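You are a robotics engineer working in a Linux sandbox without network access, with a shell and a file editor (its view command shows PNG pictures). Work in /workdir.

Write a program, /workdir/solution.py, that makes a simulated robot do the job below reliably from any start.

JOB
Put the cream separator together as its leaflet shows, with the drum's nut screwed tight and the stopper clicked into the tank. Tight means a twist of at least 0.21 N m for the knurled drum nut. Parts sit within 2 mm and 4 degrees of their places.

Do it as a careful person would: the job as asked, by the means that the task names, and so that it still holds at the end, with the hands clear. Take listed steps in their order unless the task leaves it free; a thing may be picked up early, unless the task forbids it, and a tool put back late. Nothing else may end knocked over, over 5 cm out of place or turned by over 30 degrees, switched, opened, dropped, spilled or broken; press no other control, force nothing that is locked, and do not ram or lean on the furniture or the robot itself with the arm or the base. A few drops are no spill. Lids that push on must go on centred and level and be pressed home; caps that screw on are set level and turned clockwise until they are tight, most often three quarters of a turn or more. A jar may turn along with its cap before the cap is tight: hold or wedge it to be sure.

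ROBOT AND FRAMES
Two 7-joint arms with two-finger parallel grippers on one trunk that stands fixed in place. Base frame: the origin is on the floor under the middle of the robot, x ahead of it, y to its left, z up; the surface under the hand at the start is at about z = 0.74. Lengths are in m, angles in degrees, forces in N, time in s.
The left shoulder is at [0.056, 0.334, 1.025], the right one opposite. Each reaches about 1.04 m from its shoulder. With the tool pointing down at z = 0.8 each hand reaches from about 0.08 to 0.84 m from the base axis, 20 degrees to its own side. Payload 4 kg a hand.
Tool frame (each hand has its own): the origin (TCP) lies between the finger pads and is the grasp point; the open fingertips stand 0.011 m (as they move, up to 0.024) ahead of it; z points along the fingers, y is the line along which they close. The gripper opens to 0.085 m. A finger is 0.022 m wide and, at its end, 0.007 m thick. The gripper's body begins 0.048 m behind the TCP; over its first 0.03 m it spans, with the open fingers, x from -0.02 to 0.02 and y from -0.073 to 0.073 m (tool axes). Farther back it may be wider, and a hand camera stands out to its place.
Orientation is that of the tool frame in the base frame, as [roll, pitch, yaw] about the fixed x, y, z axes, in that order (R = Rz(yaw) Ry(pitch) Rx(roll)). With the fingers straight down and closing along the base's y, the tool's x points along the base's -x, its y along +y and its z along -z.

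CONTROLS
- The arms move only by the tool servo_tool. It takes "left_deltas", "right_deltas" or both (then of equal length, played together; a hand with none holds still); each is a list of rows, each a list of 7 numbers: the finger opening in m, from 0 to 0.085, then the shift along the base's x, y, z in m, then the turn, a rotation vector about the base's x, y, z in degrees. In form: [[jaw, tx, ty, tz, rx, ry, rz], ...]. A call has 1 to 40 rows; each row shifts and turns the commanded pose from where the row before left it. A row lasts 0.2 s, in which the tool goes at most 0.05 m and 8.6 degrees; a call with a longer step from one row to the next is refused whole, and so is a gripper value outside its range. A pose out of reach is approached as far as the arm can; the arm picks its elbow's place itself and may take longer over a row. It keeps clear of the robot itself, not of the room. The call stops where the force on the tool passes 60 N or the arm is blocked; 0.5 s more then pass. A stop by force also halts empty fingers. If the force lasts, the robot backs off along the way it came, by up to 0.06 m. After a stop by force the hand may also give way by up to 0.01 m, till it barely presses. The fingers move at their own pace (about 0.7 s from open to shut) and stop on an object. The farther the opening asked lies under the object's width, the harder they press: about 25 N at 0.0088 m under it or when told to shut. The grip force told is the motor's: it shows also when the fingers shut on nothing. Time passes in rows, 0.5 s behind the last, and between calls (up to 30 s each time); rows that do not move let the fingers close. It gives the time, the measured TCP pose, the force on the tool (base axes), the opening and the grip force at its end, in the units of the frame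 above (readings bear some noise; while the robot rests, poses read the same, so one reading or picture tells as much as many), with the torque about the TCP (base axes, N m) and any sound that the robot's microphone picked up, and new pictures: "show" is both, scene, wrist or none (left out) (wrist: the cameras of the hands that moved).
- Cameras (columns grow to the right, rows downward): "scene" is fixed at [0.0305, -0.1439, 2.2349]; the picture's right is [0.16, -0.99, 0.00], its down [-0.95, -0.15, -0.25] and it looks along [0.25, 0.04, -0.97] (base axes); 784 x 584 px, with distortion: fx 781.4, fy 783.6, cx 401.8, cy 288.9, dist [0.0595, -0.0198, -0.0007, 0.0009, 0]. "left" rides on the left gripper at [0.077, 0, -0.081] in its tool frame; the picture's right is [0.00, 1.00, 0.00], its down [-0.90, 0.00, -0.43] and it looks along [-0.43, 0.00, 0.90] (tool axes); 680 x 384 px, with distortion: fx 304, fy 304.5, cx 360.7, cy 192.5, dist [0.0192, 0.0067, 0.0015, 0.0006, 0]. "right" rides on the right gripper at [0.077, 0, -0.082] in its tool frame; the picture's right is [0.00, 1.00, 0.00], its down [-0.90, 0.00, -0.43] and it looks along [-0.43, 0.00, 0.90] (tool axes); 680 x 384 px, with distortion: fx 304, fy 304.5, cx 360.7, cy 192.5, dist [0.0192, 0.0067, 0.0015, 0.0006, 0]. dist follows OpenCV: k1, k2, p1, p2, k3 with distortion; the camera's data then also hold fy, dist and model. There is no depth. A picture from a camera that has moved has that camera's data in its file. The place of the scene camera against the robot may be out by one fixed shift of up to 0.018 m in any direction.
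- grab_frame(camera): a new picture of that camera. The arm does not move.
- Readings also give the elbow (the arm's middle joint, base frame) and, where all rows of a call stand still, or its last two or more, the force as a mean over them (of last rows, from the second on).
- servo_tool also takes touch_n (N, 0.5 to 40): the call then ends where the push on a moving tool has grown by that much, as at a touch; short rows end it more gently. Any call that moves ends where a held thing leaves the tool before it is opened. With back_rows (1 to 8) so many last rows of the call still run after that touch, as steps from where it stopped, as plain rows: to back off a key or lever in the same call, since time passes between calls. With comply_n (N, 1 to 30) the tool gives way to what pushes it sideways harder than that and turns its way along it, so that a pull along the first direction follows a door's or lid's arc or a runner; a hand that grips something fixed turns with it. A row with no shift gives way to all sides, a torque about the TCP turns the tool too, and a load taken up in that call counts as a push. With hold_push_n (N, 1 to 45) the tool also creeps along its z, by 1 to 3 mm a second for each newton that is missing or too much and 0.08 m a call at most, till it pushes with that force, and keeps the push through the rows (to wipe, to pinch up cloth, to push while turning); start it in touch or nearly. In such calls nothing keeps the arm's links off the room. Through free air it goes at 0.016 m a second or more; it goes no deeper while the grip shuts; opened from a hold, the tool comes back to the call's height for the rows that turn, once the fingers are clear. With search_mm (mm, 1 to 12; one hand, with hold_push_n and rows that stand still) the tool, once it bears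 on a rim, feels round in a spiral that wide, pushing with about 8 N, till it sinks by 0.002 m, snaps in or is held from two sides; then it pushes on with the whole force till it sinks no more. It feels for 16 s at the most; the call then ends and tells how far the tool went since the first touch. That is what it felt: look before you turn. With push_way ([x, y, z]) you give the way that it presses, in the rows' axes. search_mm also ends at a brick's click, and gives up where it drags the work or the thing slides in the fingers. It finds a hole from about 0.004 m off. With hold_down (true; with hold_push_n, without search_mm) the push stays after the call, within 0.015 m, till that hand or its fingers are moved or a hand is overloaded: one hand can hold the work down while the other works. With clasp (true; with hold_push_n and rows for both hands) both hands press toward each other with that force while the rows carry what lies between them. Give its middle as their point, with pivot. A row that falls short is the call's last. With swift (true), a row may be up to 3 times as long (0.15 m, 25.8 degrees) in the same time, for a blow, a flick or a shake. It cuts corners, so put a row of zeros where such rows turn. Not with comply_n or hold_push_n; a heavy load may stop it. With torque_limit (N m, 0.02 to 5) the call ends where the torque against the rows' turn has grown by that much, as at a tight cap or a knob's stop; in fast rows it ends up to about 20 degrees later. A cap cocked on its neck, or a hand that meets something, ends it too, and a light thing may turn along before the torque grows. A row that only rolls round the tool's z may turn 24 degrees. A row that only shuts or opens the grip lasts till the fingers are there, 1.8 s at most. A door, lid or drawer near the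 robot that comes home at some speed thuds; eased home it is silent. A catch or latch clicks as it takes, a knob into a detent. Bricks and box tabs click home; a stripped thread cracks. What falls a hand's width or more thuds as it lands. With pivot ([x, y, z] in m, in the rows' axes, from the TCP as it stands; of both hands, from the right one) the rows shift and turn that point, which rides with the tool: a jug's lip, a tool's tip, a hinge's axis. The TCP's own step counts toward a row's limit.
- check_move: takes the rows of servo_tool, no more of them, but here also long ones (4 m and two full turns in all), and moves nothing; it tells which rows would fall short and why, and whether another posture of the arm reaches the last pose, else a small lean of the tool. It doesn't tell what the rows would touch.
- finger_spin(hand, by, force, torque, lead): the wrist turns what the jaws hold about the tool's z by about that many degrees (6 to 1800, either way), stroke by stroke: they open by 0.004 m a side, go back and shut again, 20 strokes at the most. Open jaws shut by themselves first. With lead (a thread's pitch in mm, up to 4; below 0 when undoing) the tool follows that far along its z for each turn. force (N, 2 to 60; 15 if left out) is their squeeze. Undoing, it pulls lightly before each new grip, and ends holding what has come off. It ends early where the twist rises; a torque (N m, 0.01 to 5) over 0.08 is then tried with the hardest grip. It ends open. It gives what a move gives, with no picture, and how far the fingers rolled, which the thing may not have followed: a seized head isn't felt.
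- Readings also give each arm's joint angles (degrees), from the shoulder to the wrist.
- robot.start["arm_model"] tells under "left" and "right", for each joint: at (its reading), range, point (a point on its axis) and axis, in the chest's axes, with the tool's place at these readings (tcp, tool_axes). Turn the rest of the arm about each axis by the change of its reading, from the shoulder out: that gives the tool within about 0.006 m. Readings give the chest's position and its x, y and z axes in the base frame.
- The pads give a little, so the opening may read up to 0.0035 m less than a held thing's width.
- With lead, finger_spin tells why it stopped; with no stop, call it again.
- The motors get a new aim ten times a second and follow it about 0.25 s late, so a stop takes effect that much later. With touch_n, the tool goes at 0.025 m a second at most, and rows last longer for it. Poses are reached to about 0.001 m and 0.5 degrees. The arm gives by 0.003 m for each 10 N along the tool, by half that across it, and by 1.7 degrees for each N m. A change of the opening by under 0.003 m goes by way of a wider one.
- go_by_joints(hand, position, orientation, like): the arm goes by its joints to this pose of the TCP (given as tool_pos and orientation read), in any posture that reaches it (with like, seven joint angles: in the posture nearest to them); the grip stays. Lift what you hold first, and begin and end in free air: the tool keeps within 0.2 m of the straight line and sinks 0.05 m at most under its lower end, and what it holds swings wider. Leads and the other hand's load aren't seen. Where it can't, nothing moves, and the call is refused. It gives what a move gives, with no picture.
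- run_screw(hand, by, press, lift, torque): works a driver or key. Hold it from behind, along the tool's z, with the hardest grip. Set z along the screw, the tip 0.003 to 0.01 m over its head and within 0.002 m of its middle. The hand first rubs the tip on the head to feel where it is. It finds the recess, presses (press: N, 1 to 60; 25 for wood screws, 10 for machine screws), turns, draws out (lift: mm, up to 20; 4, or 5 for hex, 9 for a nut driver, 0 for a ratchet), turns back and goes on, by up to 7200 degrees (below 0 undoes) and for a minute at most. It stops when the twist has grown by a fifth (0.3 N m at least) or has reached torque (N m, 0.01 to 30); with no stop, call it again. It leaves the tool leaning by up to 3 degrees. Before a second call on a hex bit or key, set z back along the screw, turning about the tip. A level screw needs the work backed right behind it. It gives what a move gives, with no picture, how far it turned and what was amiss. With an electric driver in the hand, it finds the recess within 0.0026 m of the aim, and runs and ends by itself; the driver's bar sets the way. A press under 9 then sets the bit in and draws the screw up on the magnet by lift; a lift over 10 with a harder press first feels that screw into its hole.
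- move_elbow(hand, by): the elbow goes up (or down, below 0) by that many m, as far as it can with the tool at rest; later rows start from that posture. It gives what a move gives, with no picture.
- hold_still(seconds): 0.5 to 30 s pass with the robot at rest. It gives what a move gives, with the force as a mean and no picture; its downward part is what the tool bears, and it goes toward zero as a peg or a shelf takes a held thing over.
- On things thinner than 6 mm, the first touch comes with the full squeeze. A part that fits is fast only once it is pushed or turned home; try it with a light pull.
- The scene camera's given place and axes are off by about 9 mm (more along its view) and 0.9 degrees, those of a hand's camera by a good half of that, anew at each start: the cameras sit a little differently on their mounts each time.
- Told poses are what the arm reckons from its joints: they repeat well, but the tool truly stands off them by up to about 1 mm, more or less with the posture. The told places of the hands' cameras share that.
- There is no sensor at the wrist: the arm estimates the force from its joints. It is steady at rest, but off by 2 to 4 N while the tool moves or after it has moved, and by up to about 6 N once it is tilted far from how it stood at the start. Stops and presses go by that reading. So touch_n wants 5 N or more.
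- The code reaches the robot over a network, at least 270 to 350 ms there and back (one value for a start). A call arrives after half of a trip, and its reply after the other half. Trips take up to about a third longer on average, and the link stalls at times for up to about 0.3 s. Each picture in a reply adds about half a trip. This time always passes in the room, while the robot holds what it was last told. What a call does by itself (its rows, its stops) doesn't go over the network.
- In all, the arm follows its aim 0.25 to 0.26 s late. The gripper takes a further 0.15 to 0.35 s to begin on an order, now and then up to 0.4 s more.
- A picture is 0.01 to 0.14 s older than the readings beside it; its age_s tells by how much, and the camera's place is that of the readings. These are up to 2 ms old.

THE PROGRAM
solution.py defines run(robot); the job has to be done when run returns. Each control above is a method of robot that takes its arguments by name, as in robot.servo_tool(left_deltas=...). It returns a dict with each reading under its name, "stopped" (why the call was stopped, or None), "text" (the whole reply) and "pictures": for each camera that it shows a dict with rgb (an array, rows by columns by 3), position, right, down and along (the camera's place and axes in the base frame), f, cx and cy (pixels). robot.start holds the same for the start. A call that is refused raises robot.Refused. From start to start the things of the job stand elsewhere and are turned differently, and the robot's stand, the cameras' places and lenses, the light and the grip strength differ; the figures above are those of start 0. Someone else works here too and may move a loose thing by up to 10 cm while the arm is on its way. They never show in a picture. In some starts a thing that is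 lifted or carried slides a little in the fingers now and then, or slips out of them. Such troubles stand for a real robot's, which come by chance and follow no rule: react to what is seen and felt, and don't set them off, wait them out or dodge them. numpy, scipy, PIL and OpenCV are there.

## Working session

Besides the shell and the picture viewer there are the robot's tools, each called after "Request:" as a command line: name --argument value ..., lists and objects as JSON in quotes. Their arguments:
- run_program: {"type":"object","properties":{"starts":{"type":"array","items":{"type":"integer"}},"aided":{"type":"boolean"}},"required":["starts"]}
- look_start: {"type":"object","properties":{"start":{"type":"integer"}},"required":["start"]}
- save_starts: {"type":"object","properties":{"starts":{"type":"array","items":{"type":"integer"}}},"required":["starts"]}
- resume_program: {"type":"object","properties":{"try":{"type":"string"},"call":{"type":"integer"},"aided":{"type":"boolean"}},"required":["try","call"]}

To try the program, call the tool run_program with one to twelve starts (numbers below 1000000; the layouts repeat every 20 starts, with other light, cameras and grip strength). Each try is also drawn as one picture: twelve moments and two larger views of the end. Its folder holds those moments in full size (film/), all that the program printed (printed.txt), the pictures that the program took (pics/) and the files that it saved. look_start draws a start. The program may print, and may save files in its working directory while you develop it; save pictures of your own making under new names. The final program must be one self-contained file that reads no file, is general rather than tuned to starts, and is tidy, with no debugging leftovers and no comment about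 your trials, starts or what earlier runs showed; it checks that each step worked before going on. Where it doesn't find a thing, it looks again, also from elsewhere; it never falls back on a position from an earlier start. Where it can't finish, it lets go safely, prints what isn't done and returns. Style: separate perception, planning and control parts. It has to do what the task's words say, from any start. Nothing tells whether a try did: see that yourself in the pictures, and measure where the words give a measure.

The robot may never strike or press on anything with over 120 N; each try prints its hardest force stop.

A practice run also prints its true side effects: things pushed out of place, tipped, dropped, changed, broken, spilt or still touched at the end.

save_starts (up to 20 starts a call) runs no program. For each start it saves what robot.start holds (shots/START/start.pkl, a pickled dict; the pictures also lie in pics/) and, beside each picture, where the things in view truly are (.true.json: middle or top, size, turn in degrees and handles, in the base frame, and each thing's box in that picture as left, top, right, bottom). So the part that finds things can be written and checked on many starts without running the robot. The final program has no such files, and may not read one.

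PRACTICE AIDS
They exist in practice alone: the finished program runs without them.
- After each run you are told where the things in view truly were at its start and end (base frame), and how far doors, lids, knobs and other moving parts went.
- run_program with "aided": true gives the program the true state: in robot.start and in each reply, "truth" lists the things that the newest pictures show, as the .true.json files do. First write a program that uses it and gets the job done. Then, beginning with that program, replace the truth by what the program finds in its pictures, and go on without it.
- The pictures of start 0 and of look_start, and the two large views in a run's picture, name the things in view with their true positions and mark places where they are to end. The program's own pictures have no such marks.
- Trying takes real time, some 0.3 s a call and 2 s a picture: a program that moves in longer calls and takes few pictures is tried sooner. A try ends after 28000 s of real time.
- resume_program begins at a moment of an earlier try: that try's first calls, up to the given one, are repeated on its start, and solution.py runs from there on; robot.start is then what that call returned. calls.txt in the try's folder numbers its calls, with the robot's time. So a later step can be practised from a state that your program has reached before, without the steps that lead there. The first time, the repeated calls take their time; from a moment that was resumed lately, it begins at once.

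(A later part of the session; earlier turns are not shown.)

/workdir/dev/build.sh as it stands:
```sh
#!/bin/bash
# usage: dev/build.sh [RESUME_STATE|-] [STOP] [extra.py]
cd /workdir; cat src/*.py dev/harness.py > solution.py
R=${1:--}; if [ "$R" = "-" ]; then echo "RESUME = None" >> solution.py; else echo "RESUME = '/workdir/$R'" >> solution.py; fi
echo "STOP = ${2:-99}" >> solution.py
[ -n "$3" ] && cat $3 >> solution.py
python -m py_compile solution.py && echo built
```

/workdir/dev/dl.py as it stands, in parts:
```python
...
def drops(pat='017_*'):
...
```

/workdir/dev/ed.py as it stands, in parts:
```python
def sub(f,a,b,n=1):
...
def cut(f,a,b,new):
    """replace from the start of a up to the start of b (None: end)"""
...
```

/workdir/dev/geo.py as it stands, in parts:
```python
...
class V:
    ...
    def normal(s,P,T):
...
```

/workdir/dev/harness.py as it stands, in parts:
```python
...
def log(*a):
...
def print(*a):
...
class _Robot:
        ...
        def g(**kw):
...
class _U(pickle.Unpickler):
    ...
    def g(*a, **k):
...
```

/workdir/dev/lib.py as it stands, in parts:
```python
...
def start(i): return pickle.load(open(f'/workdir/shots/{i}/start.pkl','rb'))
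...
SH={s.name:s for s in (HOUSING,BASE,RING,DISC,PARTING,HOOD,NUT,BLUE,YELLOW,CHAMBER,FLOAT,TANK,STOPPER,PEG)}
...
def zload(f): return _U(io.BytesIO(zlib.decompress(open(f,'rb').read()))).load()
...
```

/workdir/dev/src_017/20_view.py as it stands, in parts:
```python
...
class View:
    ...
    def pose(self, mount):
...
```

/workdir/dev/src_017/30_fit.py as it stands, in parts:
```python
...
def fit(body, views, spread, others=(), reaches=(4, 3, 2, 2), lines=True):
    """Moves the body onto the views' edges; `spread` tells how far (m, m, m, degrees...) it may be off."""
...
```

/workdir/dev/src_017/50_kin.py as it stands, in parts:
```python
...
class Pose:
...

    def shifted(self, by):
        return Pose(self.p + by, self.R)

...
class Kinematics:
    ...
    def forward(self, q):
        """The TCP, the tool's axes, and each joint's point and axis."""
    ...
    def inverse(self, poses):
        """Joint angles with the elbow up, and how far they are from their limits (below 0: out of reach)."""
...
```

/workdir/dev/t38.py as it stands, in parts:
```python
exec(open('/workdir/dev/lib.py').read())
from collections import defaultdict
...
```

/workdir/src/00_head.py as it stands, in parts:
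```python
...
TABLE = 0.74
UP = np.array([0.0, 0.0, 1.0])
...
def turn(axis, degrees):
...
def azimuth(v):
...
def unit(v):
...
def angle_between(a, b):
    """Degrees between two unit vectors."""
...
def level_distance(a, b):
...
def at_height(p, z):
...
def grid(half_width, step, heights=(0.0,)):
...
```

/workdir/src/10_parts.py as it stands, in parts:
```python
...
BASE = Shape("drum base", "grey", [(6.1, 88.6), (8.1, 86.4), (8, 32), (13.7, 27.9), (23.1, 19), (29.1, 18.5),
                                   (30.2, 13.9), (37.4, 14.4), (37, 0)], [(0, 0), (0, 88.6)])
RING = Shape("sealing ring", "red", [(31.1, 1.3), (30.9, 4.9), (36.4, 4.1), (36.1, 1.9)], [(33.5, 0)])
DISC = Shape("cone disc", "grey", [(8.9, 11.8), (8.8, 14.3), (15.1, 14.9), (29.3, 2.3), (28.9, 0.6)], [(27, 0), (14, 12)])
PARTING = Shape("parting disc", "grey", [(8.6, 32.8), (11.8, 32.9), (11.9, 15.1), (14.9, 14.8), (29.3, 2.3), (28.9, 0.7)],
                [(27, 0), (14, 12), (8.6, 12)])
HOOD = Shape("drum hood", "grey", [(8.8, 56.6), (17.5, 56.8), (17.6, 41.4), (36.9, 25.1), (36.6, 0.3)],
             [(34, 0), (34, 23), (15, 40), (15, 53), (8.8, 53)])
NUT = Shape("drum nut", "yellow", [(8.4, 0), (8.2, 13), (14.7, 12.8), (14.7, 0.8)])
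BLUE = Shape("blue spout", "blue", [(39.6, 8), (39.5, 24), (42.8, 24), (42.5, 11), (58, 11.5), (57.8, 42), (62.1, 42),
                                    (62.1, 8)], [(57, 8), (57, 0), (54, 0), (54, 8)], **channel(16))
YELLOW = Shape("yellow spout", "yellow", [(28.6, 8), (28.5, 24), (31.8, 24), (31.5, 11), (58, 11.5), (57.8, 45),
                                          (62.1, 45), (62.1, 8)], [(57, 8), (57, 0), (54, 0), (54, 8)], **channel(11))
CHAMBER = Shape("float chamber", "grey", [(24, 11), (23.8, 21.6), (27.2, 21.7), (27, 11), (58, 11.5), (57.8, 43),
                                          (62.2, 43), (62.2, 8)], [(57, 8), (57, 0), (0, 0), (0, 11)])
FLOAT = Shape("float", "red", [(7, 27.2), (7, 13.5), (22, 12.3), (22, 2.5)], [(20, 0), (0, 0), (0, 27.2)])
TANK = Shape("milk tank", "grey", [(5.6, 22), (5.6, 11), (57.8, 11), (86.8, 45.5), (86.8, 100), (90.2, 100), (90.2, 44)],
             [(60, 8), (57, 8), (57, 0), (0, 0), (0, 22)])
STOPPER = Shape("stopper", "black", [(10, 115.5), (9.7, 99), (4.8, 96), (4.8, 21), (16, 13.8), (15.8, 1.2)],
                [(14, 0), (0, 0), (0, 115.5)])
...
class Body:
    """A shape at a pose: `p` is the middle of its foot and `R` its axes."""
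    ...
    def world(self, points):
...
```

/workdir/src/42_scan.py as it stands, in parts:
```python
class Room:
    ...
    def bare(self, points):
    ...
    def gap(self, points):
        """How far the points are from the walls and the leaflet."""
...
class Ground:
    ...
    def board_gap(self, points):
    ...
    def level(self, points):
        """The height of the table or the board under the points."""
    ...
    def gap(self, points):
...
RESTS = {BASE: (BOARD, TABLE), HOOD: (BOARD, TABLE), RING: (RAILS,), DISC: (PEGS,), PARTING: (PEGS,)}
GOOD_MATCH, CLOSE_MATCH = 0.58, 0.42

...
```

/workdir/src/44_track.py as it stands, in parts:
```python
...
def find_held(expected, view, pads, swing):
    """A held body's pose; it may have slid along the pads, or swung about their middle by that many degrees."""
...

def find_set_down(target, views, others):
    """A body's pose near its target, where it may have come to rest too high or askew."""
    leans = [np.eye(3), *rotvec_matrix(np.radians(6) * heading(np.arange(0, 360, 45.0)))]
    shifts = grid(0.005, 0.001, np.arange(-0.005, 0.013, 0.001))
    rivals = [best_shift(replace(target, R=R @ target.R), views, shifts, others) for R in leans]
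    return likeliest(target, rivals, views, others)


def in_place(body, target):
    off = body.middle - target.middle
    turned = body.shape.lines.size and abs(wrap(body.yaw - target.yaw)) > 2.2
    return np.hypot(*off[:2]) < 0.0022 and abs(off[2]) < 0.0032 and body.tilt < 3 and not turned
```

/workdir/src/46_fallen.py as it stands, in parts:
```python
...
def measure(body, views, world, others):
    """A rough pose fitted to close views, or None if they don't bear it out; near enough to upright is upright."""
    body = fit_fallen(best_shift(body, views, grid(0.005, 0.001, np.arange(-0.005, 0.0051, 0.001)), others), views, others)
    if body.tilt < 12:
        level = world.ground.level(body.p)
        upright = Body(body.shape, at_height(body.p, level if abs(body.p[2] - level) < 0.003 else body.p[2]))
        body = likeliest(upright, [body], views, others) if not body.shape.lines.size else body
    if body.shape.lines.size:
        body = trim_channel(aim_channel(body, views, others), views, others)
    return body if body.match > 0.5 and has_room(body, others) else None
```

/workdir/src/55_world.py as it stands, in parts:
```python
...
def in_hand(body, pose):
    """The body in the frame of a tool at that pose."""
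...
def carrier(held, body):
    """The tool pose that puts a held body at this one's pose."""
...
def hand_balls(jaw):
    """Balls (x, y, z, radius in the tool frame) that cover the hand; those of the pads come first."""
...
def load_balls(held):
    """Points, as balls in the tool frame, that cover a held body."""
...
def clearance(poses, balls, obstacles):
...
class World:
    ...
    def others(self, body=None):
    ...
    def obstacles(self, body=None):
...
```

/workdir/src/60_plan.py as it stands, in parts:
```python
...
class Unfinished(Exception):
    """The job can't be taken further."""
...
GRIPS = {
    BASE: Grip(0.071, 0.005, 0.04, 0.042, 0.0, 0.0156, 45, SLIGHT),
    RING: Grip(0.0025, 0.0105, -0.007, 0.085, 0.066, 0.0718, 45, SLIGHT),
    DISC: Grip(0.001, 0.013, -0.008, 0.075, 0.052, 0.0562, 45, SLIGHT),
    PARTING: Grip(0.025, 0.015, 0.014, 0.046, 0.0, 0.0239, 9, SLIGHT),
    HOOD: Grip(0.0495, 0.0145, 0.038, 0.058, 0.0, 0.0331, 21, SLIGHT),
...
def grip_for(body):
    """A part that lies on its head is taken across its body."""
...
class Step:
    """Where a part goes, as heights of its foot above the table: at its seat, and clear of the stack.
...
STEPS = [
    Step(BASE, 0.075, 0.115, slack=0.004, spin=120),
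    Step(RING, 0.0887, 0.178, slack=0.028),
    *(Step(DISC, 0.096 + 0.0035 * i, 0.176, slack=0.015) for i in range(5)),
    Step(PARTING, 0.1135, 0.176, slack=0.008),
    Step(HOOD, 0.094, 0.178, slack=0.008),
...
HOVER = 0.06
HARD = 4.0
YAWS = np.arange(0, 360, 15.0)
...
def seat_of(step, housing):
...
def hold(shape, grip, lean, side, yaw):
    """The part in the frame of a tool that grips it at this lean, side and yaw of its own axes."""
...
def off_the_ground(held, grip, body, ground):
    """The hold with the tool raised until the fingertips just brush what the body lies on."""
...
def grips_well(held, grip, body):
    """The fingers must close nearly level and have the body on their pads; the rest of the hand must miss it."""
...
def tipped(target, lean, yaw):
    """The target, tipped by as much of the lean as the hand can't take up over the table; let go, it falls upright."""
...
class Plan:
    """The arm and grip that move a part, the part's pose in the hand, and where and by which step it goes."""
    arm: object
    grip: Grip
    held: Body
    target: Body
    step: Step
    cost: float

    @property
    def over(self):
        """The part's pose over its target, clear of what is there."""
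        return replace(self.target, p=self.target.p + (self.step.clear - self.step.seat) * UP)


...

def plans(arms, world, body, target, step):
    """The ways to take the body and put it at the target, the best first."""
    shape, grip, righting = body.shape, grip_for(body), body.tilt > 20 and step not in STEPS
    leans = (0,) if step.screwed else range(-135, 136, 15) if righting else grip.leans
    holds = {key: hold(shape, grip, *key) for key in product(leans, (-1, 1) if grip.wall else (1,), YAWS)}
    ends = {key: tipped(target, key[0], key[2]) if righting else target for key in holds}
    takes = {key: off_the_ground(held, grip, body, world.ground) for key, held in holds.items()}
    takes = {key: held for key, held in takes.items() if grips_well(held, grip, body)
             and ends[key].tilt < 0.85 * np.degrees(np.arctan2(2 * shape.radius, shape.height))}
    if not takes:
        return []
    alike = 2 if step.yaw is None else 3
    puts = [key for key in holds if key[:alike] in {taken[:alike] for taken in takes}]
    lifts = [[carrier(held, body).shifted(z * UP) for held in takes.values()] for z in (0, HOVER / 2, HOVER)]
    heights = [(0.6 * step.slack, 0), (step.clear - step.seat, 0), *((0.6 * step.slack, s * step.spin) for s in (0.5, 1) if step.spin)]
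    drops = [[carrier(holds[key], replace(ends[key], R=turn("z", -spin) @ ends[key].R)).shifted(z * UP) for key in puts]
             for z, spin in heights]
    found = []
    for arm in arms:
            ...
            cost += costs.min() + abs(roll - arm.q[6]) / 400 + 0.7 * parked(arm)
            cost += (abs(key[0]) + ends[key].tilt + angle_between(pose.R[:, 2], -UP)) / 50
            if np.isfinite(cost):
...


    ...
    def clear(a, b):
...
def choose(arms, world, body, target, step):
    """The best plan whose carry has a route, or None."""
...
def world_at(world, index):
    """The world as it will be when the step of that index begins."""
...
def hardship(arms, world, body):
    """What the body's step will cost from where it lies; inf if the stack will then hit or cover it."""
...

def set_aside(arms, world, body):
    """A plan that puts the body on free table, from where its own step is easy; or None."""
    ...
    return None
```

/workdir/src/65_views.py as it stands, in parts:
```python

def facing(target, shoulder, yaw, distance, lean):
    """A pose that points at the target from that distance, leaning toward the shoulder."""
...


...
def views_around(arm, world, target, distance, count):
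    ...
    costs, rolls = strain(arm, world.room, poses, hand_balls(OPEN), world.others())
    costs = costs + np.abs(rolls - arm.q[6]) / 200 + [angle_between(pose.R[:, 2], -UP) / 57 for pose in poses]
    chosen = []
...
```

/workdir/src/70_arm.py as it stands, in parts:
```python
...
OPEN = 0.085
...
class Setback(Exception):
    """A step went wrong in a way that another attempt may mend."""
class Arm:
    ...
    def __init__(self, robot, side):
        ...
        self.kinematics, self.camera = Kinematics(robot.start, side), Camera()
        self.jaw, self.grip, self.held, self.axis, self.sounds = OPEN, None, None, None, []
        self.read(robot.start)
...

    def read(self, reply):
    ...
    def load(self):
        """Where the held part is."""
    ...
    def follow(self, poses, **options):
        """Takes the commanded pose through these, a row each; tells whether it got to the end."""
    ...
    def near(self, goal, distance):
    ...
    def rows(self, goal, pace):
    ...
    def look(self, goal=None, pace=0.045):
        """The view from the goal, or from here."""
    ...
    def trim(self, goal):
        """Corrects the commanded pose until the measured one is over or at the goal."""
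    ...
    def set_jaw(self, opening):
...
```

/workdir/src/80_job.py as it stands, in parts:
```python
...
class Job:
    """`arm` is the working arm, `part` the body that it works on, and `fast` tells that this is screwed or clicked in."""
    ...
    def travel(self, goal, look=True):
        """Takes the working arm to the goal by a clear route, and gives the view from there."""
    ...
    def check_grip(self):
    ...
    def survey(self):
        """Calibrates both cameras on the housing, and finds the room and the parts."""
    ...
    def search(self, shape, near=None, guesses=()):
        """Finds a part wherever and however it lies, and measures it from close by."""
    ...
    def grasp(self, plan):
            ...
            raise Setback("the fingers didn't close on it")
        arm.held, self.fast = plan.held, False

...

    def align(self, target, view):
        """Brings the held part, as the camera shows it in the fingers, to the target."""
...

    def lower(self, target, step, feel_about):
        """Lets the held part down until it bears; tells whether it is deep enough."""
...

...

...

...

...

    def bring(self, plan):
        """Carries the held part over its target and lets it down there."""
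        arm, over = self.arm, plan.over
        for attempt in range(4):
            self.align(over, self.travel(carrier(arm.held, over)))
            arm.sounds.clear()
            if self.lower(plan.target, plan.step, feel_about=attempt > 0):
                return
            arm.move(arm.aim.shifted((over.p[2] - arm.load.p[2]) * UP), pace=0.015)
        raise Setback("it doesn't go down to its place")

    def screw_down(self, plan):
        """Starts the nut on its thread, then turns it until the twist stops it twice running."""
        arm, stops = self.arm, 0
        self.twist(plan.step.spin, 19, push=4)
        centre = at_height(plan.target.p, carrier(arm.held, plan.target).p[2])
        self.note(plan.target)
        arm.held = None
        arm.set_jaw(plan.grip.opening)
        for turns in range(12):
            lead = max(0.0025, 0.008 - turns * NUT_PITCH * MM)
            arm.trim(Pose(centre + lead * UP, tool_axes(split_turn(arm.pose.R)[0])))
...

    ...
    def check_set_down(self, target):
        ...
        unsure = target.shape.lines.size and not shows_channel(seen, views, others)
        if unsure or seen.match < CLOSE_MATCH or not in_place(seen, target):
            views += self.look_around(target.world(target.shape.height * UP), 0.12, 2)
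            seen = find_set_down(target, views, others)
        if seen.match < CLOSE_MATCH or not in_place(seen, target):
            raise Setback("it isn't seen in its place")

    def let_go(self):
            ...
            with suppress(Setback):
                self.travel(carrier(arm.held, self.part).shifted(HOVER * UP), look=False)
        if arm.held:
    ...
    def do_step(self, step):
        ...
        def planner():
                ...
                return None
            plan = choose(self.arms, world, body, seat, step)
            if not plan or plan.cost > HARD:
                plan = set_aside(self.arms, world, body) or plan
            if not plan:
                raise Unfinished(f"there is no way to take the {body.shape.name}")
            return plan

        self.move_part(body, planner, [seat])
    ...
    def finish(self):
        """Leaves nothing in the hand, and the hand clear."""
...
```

```bash
cd /workdir; cat > /tmp/e.py <<'EOF'
exec(open('/workdir/dev/ed.py').read())
sub('src/44_track.py',"abs(off[2]) < 0.0032","-0.002 < off[2] < 0.0032")
sub('src/44_track.py','''def find_set_down(''','''def over_the_post(target, view, stack, load):
    """The target moved onto the drum's post as this view shows it."""
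    post = fit(stack[1], [view], (0.002, 0.002, 0, 0, 0, 0), [load, stack[0], *stack[2:]])
    trusted = post.match > CLOSE_MATCH and level_distance(post.p, target.p) < 0.003
    return replace(target, p=at_height(post.p, target.p[2])) if trusted else target


def find_set_down(''')
sub('src/60_plan.py',"0.075, 0.052, 0.0562","0.075, 0.048, 0.0562")
cut('src/80_job.py','    def align(self','    def lower(self','''    def see_held(self, view):
        """Takes over how the view shows the part in the fingers."""
        arm = self.arm
        self.check_grip()
        seen = find_held(arm.load, view, arm.pose.p + arm.grip.ahead * arm.pose.R[:, 2], arm.grip.swing)
        if seen.match < CLOSE_MATCH:
            raise Setback("it isn't seen in the fingers")
        arm.held = in_hand(seen, arm.pose)

    def align(self, target):
        """Brings the held part to the target, and looks again after any large correction."""
        arm = self.arm
        for _ in range(4):
            before, goal = arm.load, carrier(arm.held, target)
            arm.trim(goal)
            if not arm.near(goal, 0.002):
                break
            if np.linalg.norm(before.p - target.p) < 0.003 and angle_between(before.R[:, 2], target.R[:, 2]) < 2:
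                return
            self.see_held(arm.look())
        raise Setback("it can't be held level over its place")

''')
cut('src/80_job.py','    def bring(self','    def screw_down(','''    def bring(self, plan):
        """Carries the held part over its target and lets it down there.

        A cone disc that meets the post tips up on that side, which tells where to shift it. Other parts feel about.
        """
        arm, over, step = self.arm, plan.over, plan.step
        view = self.travel(carrier(arm.held, over))
        self.see_held(view)
        if step in STEPS and step.shape in (DISC, PARTING):
            over = over_the_post(over, view, self.world.stack, arm.load)
        for attempt in range(4):
            self.align(over)
            arm.sounds.clear()
            if self.lower(plan.target, step, feel_about=attempt > 0 and step.shape not in (DISC, RING)):
                return
            self.see_held(arm.look(arm.aim.shifted((over.p[2] - arm.load.p[2]) * UP), pace=0.015))
            if step.shape is DISC and arm.load.tilt > 2:
                over = replace(over, p=over.p - 0.001 * unit(arm.load.R[:, 2] * [1, 1, 0]))
        raise Setback("it doesn't go down to its place")

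''')
sub('src/80_job.py','''        if unsure or seen.match < CLOSE_MATCH or not in_place(seen, target):''','''        if unsure or seen.match < GOOD_MATCH or not in_place(seen, target):''')
sub('src/80_job.py','''        if seen.match < CLOSE_MATCH or not in_place(seen, target):
            raise''','''        if seen.match < FAIR_MATCH or not in_place(seen, target):
            raise''')
sub('src/42_scan.py',"GOOD_MATCH, CLOSE_MATCH = 0.58, 0.42","GOOD_MATCH, FAIR_MATCH, CLOSE_MATCH = 0.58, 0.5, 0.42")
sub('src/46_fallen.py',"body.match > 0.5 and","body.match > FAIR_MATCH and")
sub('src/80_job.py',"        arm.held, self.fast = plan.held, False","        arm.held, arm.taken_at, self.fast = plan.held, grasp, False")
sub('src/80_job.py',"self.travel(carrier(arm.held, self.part).shifted(HOVER * UP), look=False)","self.travel(arm.taken_at.shifted(HOVER * UP), look=False)")
sub('src/70_arm.py',"        self.jaw, self.grip, self.held, self.axis, self.sounds = OPEN, None, None, None, []","        self.jaw, self.sounds = OPEN, []\n        self.grip = self.held = self.taken_at = self.axis = None")
EOF
python /tmp/e.py; export OMP_NUM_THREADS=1 OPENBLAS_NUM_THREADS=1
cat > dev/t39.py <<'EOF'
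# planner feasibility for toppled parts near their first places
exec(open('/workdir/dev/lib.py').read())
name,tilt=sys.argv[1],float(sys.argv[2]);sh=SH[name];rng=np.random.default_rng(1);N=int(sys.argv[3])
for x in sys.argv[4:]: exec(x)
ok=tot=0
for s in range(68,76):
    job=zload(f'/workdir/runs/018_start{s}/state00.z')[0];idx=next(j for j,st in enumerate(STEPS) if st.shape is sh)
    w0=job.world
    for b in w0.loose+w0.stack: b.shape=SH[b.shape.name]
    w0=world_at(w0,idx);home=next(o for o in w0.loose if o.shape is sh);o=[]
    for k in range(N):
        w=replace(w0,loose=[b for b in w0.loose if b is not home])
        for _ in range(50):
            yaw=rng.uniform(0,360);b=Body(sh,home.p+np.r_[rng.normal(0,.02,2),0],turn('z',yaw)@turn('y',tilt));b.p[2]+=w.ground.level(b.middle)-b.bottom
            pts=b.world(sh.skin)
            if min(x.gap(pts).min() for x in w.obstacles())>-.001: break
        w.loose.append(b);t=time.time();step=STEPS[idx];p=choose(job.arms,w,b,seat_of(step,w.stack[0]),step);q=None
        if not p or p.cost>HARD: q=set_aside(job.arms,w,b)
        r=q or p;tot+=1;ok+=bool(r)
        o.append('%.0f:'%yaw+('None' if not r else '%s%s%.0f/%.0f/%.0f/%.0f'%('A' if q else 'D',r.arm.side[0],r.cost,angle_between(carrier(r.held,b).R[:,2],-UP),angle_between(carrier(r.held,r.target).R[:,2],-UP),r.target.tilt)))
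    print(s,(home.p[:2]*1000).round(),*o,flush=True)
print(ok,tot)
EOF
time python dev/t39.py stopper 93 5
```

```text
68 [ 604. -327.] 184:Al4/48/45/0 342:None 298:None 10:None 119:None
69 [ 607. -435.] 163:Al3/63/30/0 73:Dr3/38/55/0 101:Ar4/33/60/0 346:None 100:Dr3/38/55/0
70 [358. -43.] 221:Dl3/38/55/0 190:Dl3/38/55/0 231:Dl3/38/55/0 94:None 184:Dl3/38/55/0
71 [ 693. -202.] 295:None 69:None 29:None 316:None 3:None
72 [ 634. -399.] 54:None 152:Dl3/58/35/0 319:None 23:None 135:Dl3/38/55/0
73 [425. -34.] 64:None 94:None 228:Dl3/38/55/0 235:Dl3/38/55/0 228:Dl3/38/55/0
74 [ 449. -408.] 196:None 88:Al4/33/60/0 93:None 46:Dr3/38/55/0 161:Dl3/38/55/0
75 [ 513. -317.] 73:None 113:None 279:None 215:None 180:Dl3/38/55/0
18 40
real	1m19.879s
user	1m19.697s
sys	0m0.147s
```

```bash
cd /workdir; cat > /tmp/e.py <<'EOF'
exec(open('/workdir/dev/ed.py').read())
f='src/60_plan.py'
cut(f,'def plans(','    if not takes:','''def plans(arms, world, body, target, step):
    """The ways to take the body and put it at the target, the best first."""
    shape, grip, toppled = body.shape, grip_for(body), body.tilt > 20 and step not in STEPS
    leans = (0,) if step.screwed else range(-135, 136, 15) if toppled else grip.leans
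    holds = {key: hold(shape, grip, *key) for key in product(leans, (-1, 1) if grip.wall else (1,), YAWS)}
    ends = {key: tipped(target, key[0], key[2]) if toppled and target.tilt < 1 else target for key in holds}
    takes = {key: off_the_ground(held, grip, body, world.ground) for key, held in holds.items()}
    takes = {key: held for key, held in takes.items() if grips_well(held, grip, body)
             and ends[key].tilt - target.tilt < 0.85 * np.degrees(np.arctan2(2 * shape.radius, shape.height))}
''')
sub(f,"            cost += (abs(key[0]) + ends[key].tilt + angle_between(pose.R[:, 2], -UP)) / 50",
"            cost += (pose.lean + drops[0][costs.argmin()].lean + 2 * (ends[key].tilt - target.tilt)) / 50")
sub(f,"[angle_between(pose.R[:, 2], -UP) / 57 for pose in poses]","[pose.lean / 57 for pose in poses]")
sub('src/50_kin.py','''    def shifted(self, by):''','''    @property
    def lean(self):
        return angle_between(self.R[:, 2], -UP)

    def shifted(self, by):''')
cut(f,'def set_aside(','def facing(','''def ways_aside(arms, world, body, turns):
    """Plans that put the body on free table in one of these orientations, each with the world and body as they then are."""
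    shape, room = body.shape, world.room
    spots = grid(0.3, 0.02) + [0.6, -0.16, TABLE]
    spots = spots[spots[:, 0] > world.front + 0.01]
    spots = spots[room.bare(spots[:, None] + grid(shape.radius + 0.01, 0.01)).all(1)]
    space = np.min([room.gap(spots + 0.02 * UP), level_distance(spots, world.stack[0].p) - 0.12, world.ground.board_gap(spots),
                    *(other.gap(spots + 0.015 * UP) for other in world.others(body))], 0) - shape.radius
    merit = np.minimum(space, 0.1) - 0.1 * level_distance(spots, np.array([0.5, -0.24, 0]))
    for spot, R in product(spots[space > 0.025][np.argsort(-merit[space > 0.025])][:12:3], turns):
        target = Body(shape, np.zeros(3), R)
        target.p = spot - at_height(target.middle, target.bottom)
        step = Step(shape, 0.0, 0.04, slack=0.012, yaw=0.0 if len(turns) > 1 else None)
        outside = load_balls(target)[:, :3] + 0.005 * UP
        if min(other.gap(outside).min() for other in (room, *world.others(body))) > 0.015:
            if plan := choose(arms, world, body, target, step):
                yield plan, replace(world, loose=[target if other is body else other for other in world.loose]), target


def set_aside(arms, world, body):
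    """A plan that stands the body on free table, from where its own step is easy; or None."""
    turns = [turn("z", yaw) for yaw in ((225, 270, 180, 315, 135, 0, 90, 45) if body.shape.blocks.size else (0,))]
    return next((plan for plan, *then in ways_aside(arms, world, body, turns) if hardship(arms, *then) < HARD), None)


def lay_aside(arms, world, body):
    """A plan that moves a toppled body, just as it lies, to where it can be stood up; or None."""
    turns = [turn("z", yaw - azimuth(body.R[:, 2])) @ body.R for yaw in (135, 180, 90, 225, 45, 270, 0, 315)]
    return next((plan for plan, *then in ways_aside(arms, world, body, turns) if set_aside(arms, *then)), None)


def next_move(arms, world, body, step):
    """The plan that takes the body to its seat or, where that is hard, to a better place first; or None."""
    plan = choose(arms, world, body, seat_of(step, world.stack[0]), step)
    if not plan or plan.cost > HARD:
        plan = set_aside(arms, world, body) or plan
    return plan or (lay_aside(arms, world, body) if body.tilt > 20 else None)


''')
sub('src/80_job.py','''            plan = choose(self.arms, world, body, seat, step)
            if not plan or plan.cost > HARD:
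                plan = set_aside(self.arms, world, body) or plan
            if not plan:
                raise Unfinished(f"there is no way to take the {body.shape.name}")
            return plan
''','''            if plan := next_move(self.arms, world, body, step):
                return plan
            raise Unfinished(f"there is no way to take the {body.shape.name}")
''')
sub('dev/t39.py',"""p=choose(job.arms,w,b,seat_of(step,w.stack[0]),step);q=None
        if not p or p.cost>HARD: q=set_aside(job.arms,w,b)
        r=q or p;""","""r=next_move(job.arms,w,b,step);q=r and r.step not in STEPS
        """)
sub('dev/t39.py',"r.target.tilt)))","r.target.tilt))+('(%.0fs)'%(time.time()-t) if time.time()-t>10 else ''))")
EOF
python /tmp/e.py; export OMP_NUM_THREADS=1 OPENBLAS_NUM_THREADS=1; python dev/t39.py stopper 93 5 > v/a.txt & timeout 550 python dev/t39.py float 136 3 > v/b.txt; wait; cat v/a.txt v/b.txt
```

```text
Traceback (most recent call last):
  File "/tmp/e.py", line 15, in <module>
    sub(f,"[angle_between(pose.R[:, 2], -UP) / 57 for pose in poses]","[pose.lean / 57 for pose in poses]")
    ~~~^^^^^^^^^^^^^^^^^^^^^^^^^^^^^^^^^^^^^^^^^^^^^^^^^^^^^^^^^^^^^^^^^^^^^^^^^^^^^^^^^^^^^^^^^^^^^^^^^^^^
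  File "<string>", line 2, in sub
AssertionError: ('/workdir/src/60_plan.py', '[angle_between(pose.R[:, 2], -UP) / 57 for pose in poses]', 0)
Traceback (most recent call last):
  File "/workdir/dev/t39.py", line 17, in <module>
    w.loose.append(b);t=time.time();step=STEPS[idx];p=choose(job.arms,w,b,seat_of(step,w.stack[0]),step);q=None
                                                      ~~~~~~^^^^^^^^^^^^^^^^^^^^^^^^^^^^^^^^^^^^^^^^^^^^
  File "/workdir/src/60_plan.py", line 255, in choose
    for plan in plans(arms, world, body, target, step)[:12]:
                ~~~~~^^^^^^^^^^^^^^^^^^^^^^^^^^^^^^^^^
  File "/workdir/src/60_plan.py", line 207, in plans
    cost += (pose.lean + drops[0][costs.argmin()].lean + 2 * (ends[key].tilt - target.tilt)) / 50
             ^^^^^^^^^
AttributeError: 'Pose' object has no attribute 'lean'
Traceback (most recent call last):
  File "/workdir/dev/t39.py", line 18, in <module>
    if not p or p.cost>HARD: q=set_aside(job.arms,w,b)
                               ~~~~~~~~~^^^^^^^^^^^^^^
  File "/workdir/src/60_plan.py", line 300, in set_aside
    plan = choose(arms, world, body, target, step)
  File "/workdir/src/60_plan.py", line 255, in choose
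    for plan in plans(arms, world, body, target, step)[:12]:
                ~~~~~^^^^^^^^^^^^^^^^^^^^^^^^^^^^^^^^^
  File "/workdir/src/60_plan.py", line 207, in plans
    cost += (pose.lean + drops[0][costs.argmin()].lean + 2 * (ends[key].tilt - target.tilt)) / 50
             ^^^^^^^^^
AttributeError: 'Pose' object has no attribute 'lean'
```

```bash
cd /workdir; python - <<'EOF'
s=open('/tmp/e.py').read()
i=s.index('sub(f,"[angle_between(pose.R')
open('/tmp/e2.py','w').write("exec(open('/workdir/dev/ed.py').read())\nf='src/60_plan.py'\n"+s[i:].replace('sub(f,"[angle_between(pose.R','sub("src/65_views.py","[angle_between(pose.R').replace("'def facing('","None"))
EOF
python /tmp/e2.py; sed -i -e :a -e '/^\n*$/{$d;N;ba' -e '}' src/60_plan.py; head -3 src/65_views.py; export OMP_NUM_THREADS=1 OPENBLAS_NUM_THREADS=1; timeout 560 python dev/t39.py stopper 93 5 > v/a.txt & timeout 550 python dev/t39.py float 136 3 > v/b.txt; wait; cat v/a.txt v/b.txt
```

```text
def facing(target, shoulder, yaw, distance, lean):
68 [ 604. -327.] 184:Al4/48/45/0(14s) 342:Ar2/3/3/93 298:Ar2/3/3/93 10:Ar2/3/3/93 119:Ar1/3/3/93
69 [ 607. -435.] 163:Al3/63/30/0(12s) 73:Dr3/38/55/0 101:Ar4/33/60/0 346:None 100:Dr3/38/55/0
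70 [358. -43.] 221:Dl3/38/55/0 190:Dl3/38/55/0 231:Dl3/38/55/0 94:Ar4/12/12/93 184:Dl3/38/55/0
71 [ 693. -202.] 295:Ar2/12/12/93 69:Ar2/12/12/93 29:Ar2/12/12/93 316:Ar2/3/3/93 3:Ar3/12/12/93
72 [ 634. -399.] 54:Ar2/3/3/93 152:Dl3/58/35/0 319:None 23:Ar2/12/12/93 135:Dl3/38/55/0
73 [425. -34.] 64:None(10s) 94:Ar3/3/3/93 228:Dl3/38/55/0 235:Dl3/38/55/0 228:Dl3/38/55/0
74 [ 449. -408.] 196:None 88:Al4/33/60/0 93:Ar2/12/12/93 46:Dr3/38/55/0 161:Dl3/38/55/0
75 [ 513. -317.] 73:Ar1/3/3/93 113:Ar1/3/3/93 279:Ar2/12/12/93 215:Ar2/12/12/93 180:Dl3/38/55/0
36 40
68 [ 590. -176.] 184:Ar4/11/11/136 342:Ar6/33/60/45 298:Ar5/31/60/45
69 [451.  28.] 10:Ar3/11/11/136 119:Al5/33/60/45 163:Al5/48/60/30
70 [565. -96.] 73:Ar2/11/11/136 101:Al9/33/60/45 346:Ar7/33/60/45
71 [362. -38.] 100:Al6/31/60/45 42:Al8/33/60/45 221:Al5/48/60/30
72 [284.  97.] 190:Al5/48/60/30 231:Al5/46/60/30 94:Ar7/48/45/45
73 [355.  12.] 184:Al4/48/60/30 295:Ar2/11/11/136 69:Al6/33/60/45
74 [328.  -8.] 29:Al3/11/11/136(11s) 316:Al8/33/60/45 3:Ar2/11/11/136(10s)
75 [400.  81.] 301:None(13s) 230:Al6/48/60/30 54:None(14s)
22 24
```

```bash
cd /workdir; export OMP_NUM_THREADS=1 OPENBLAS_NUM_THREADS=1; python - <<'EOF'
exec(open('/workdir/dev/lib.py').read())
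for s,yaw in ((69,346),(72,319),(74,196)):
    job=zload(f'/workdir/runs/018_start{s}/state15.z')[0];w=job.world;home=w.loose[0]
    b=Body(STOPPER,home.p.copy(),turn('z',yaw)@turn('y',93));b.p[2]+=TABLE-b.bottom;w.loose=[b];g=GRIPS[STOPPER]
    print(s,'wall',w.room.right,b.world(.107*UP))
    T={k:off_the_ground(hold(STOPPER,g,*k),g,b,w.ground) for k in product(range(-135,136,15),(1,),YAWS)};T={k:h for k,h in T.items() if grips_well(h,g,b)}
    P=[carrier(h,b) for h in T.values()];arm=job.arms[1];q,m=arm.kinematics.inverse(P)
    print(sorted([(round(p.lean),round(x),round(y*1000),round(z*1000),round(u*1000)) for p,x,y,z,u in zip(P,m,clearance(P,hand_balls(g.opening),[w.room]),w.room.gap(arm.kinematics.forward(q)[2][:,3]),clearance(P,hand_balls(g.opening),[w.ground]))])[:12])
EOF
```

```text
69 wall -0.485 [ 0.7 -0.5  0.8]
[(3, 1, -31, 115, 2), (3, 43, -43, 115, 2), (12, 8, -28, 141, 3), (12, 69, -32, 142, 3), (18, -1, -54, -5, 3), (18, -1, -49, -5, 3), (27, 36, -25, 157, 4), (27, 53, -25, 157, 4), (33, -1, -67, -2, 4), (33, -1, -67, -2, 4), (42, 32, -23, 167, 4), (42, 39, -23, 167, 4)]
72 wall -0.485 [ 0.7 -0.5  0.8]
[(3, 15, -45, 105, 2), (3, 42, -76, 105, 2), (12, 17, -24, 151, 3), (12, 66, -50, 151, 3), (18, -1, -104, -23, 3), (18, -1, -98, -23, 3), (27, 34, -18, 188, 4), (27, 60, -29, 188, 4), (33, -1, -147, -4, 4), (33, -1, -147, -4, 4), (42, 34, -17, 224, 4), (42, 48, -17, 224, 4)]
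74 wall -0.485 [ 0.3 -0.4  0.8]
[(3, 9, -23, 118, 2), (3, 9, -8, 118, 2), (12, 21, -10, 149, 3), (12, 21, -4, 149, 3), (18, -2, -34, 66, 3), (18, -2, -29, 66, 3), (27, 25, -1, 172, 4), (27, 34, -1, 172, 4), (33, -9, -50, -38, 4), (33, -9, -50, -38, 4), (42, 21, 1, 190, 4), (42, 47, 1, 190, 4)]
```

```bash
cd /workdir; for s in 68 69 70 71 72 73 74; do grep finger_spin runs/018_start$s/log.txt | tail -3 | cut -c1-330 | sed -e 's/finger_spin//' -e "s/{'by': 360}//"; done
```

```text
189   634      right  [633.9 -40.2 917.2] w44.1  fingers rolled: 360.0 strokes: 3
193   667      right  [633.8 -39.4 917.9] w44.1 the twist at the wrist rose to the torque asked for fingers rolled: 243.0 strokes: 3
197   683      right  [633.8 -38.9 918.6] w43.3 the twist at the wrist rose to the torque asked for fingers rolled: 2.0 strokes: 2
202   654      left  [634.8   9.9 919. ] w44.1  fingers rolled: 360.0 strokes: 4
206   689      left  [635.    9.1 919. ] w44.1 the twist at the wrist rose to the torque asked for fingers rolled: 232.0 strokes: 4
210   705      left  [634.9  10.1 917.7] w43.3 the twist at the wrist rose to the torque asked for fingers rolled: 8.0 strokes: 2
203   652      left  [483.8  10.1 917.4] w43.9  fingers rolled: 360.0 strokes: 4
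207   685      left  [484.2  10.7 918.1] w43.9 the twist at the wrist rose to the torque asked for fingers rolled: 228.0 strokes: 4
209   700      left  [483.8   9.8 918.2] w43.9 the twist at the wrist rose to the torque asked for fingers rolled: 36.0 strokes: 2
207   669      left  [534.5   9.6 917.3] w43.9  fingers rolled: 360.0 strokes: 3
209   698      left  [534.1  10.1 917.4] w43.9 it turns too hard, or the strokes slip, at about 0.27 N m fingers rolled: 180.0 strokes: 3
212   722      left  [534.  10. 919.] w43.9 the twist at the wrist rose to the torque asked for fingers rolled: 2.0 strokes: 2
188   627      right  [482.8  10.4 916.9] w42.8  fingers rolled: 360.0 strokes: 4
192   659      right  [483.4  10.1 918.6] w43.6 the twist at the wrist rose to the torque asked for fingers rolled: 230.0 strokes: 4
193   673      right  [483.2  10.3 918.6] w44.8 the twist at the wrist rose to the torque asked for fingers rolled: 20.0 strokes: 2
182   608      left  [584.   10.  916.2] w42.8  fingers rolled: 360.0 strokes: 3
184   638      left  [584.5  10.1 918. ] w43.6 the twist at the wrist rose to the torque asked for fingers rolled: 202.0 strokes: 3
188   654      left  [584.4  10.  918.1] w44.8 the twist at the wrist rose to the torque asked for fingers rolled: 14.0 strokes: 2
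219   716      left  [483.8  10.8 917.4] w44.8  fingers rolled: 360.0 strokes: 3
223   747      left  [484.   10.8 917.7] w44.8 the twist at the wrist rose to the torque asked for fingers rolled: 199.0 strokes: 3
226   762      left  [484.   10.7 918.1] w42.8 the twist at the wrist rose to the torque asked for fingers rolled: 3.0 strokes: 2
```

```bash
cd /workdir; cat > dev/slips.py <<'EOF'
import os
_start = int(re.search(r'start(\d+)', os.getcwd())[1]) if (re := __import__('re')).search(r'start(\d+)', os.getcwd()) else None
_left = {}
_lift = Job.lift
def _lf(s):
    arm = s.arm; k = id(s.part); _left.setdefault(k, DROPS.get(s.part.shape, 0))
    if _left[k] <= 0 or s.part.tilt > 20 or (s.part.shape is DISC and s.part.p[2] < .76): return _lift(s)
    _left[k] -= 1; log('INJECT', s.part.shape.name)
    P = arm.rows(arm.aim.shifted(HOVER * UP), 0.012); arm.follow(P[:3]); arm.jaw = arm.grip.opening; arm.follow(P[3:]); arm.set_jaw(arm.grip.shut); s.check_grip()
Job.lift = _lf
def _run(robot):
    global DROPS
    job = Job(robot); job.survey(); w = job.world
    outer = int(abs(job.arms[0].camera.mount[0]) * 1e7) % 2 if _start is None else _start % 2
    log('MODE', outer, os.getcwd())
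    try:
        if outer:
            DROPS = {BLUE: 1, YELLOW: 1, CHAMBER: 1, FLOAT: 2, TANK: 1, STOPPER: 3}
            job.world = world_at(w, 10)
            for step in STEPS[10:]: job.do_step(step)
        else:
            DROPS = {BASE: 1, RING: 1, DISC: 1, PARTING: 1, HOOD: 1, NUT: 1}
            for step in STEPS[:9]: job.do_step(step)
    except (Unfinished, Setback, robot.Refused) as e: print('STOPPED', e)
    job.finish()
EOF
dev/build.sh - 99 dev/slips.py
```

```text
built
```

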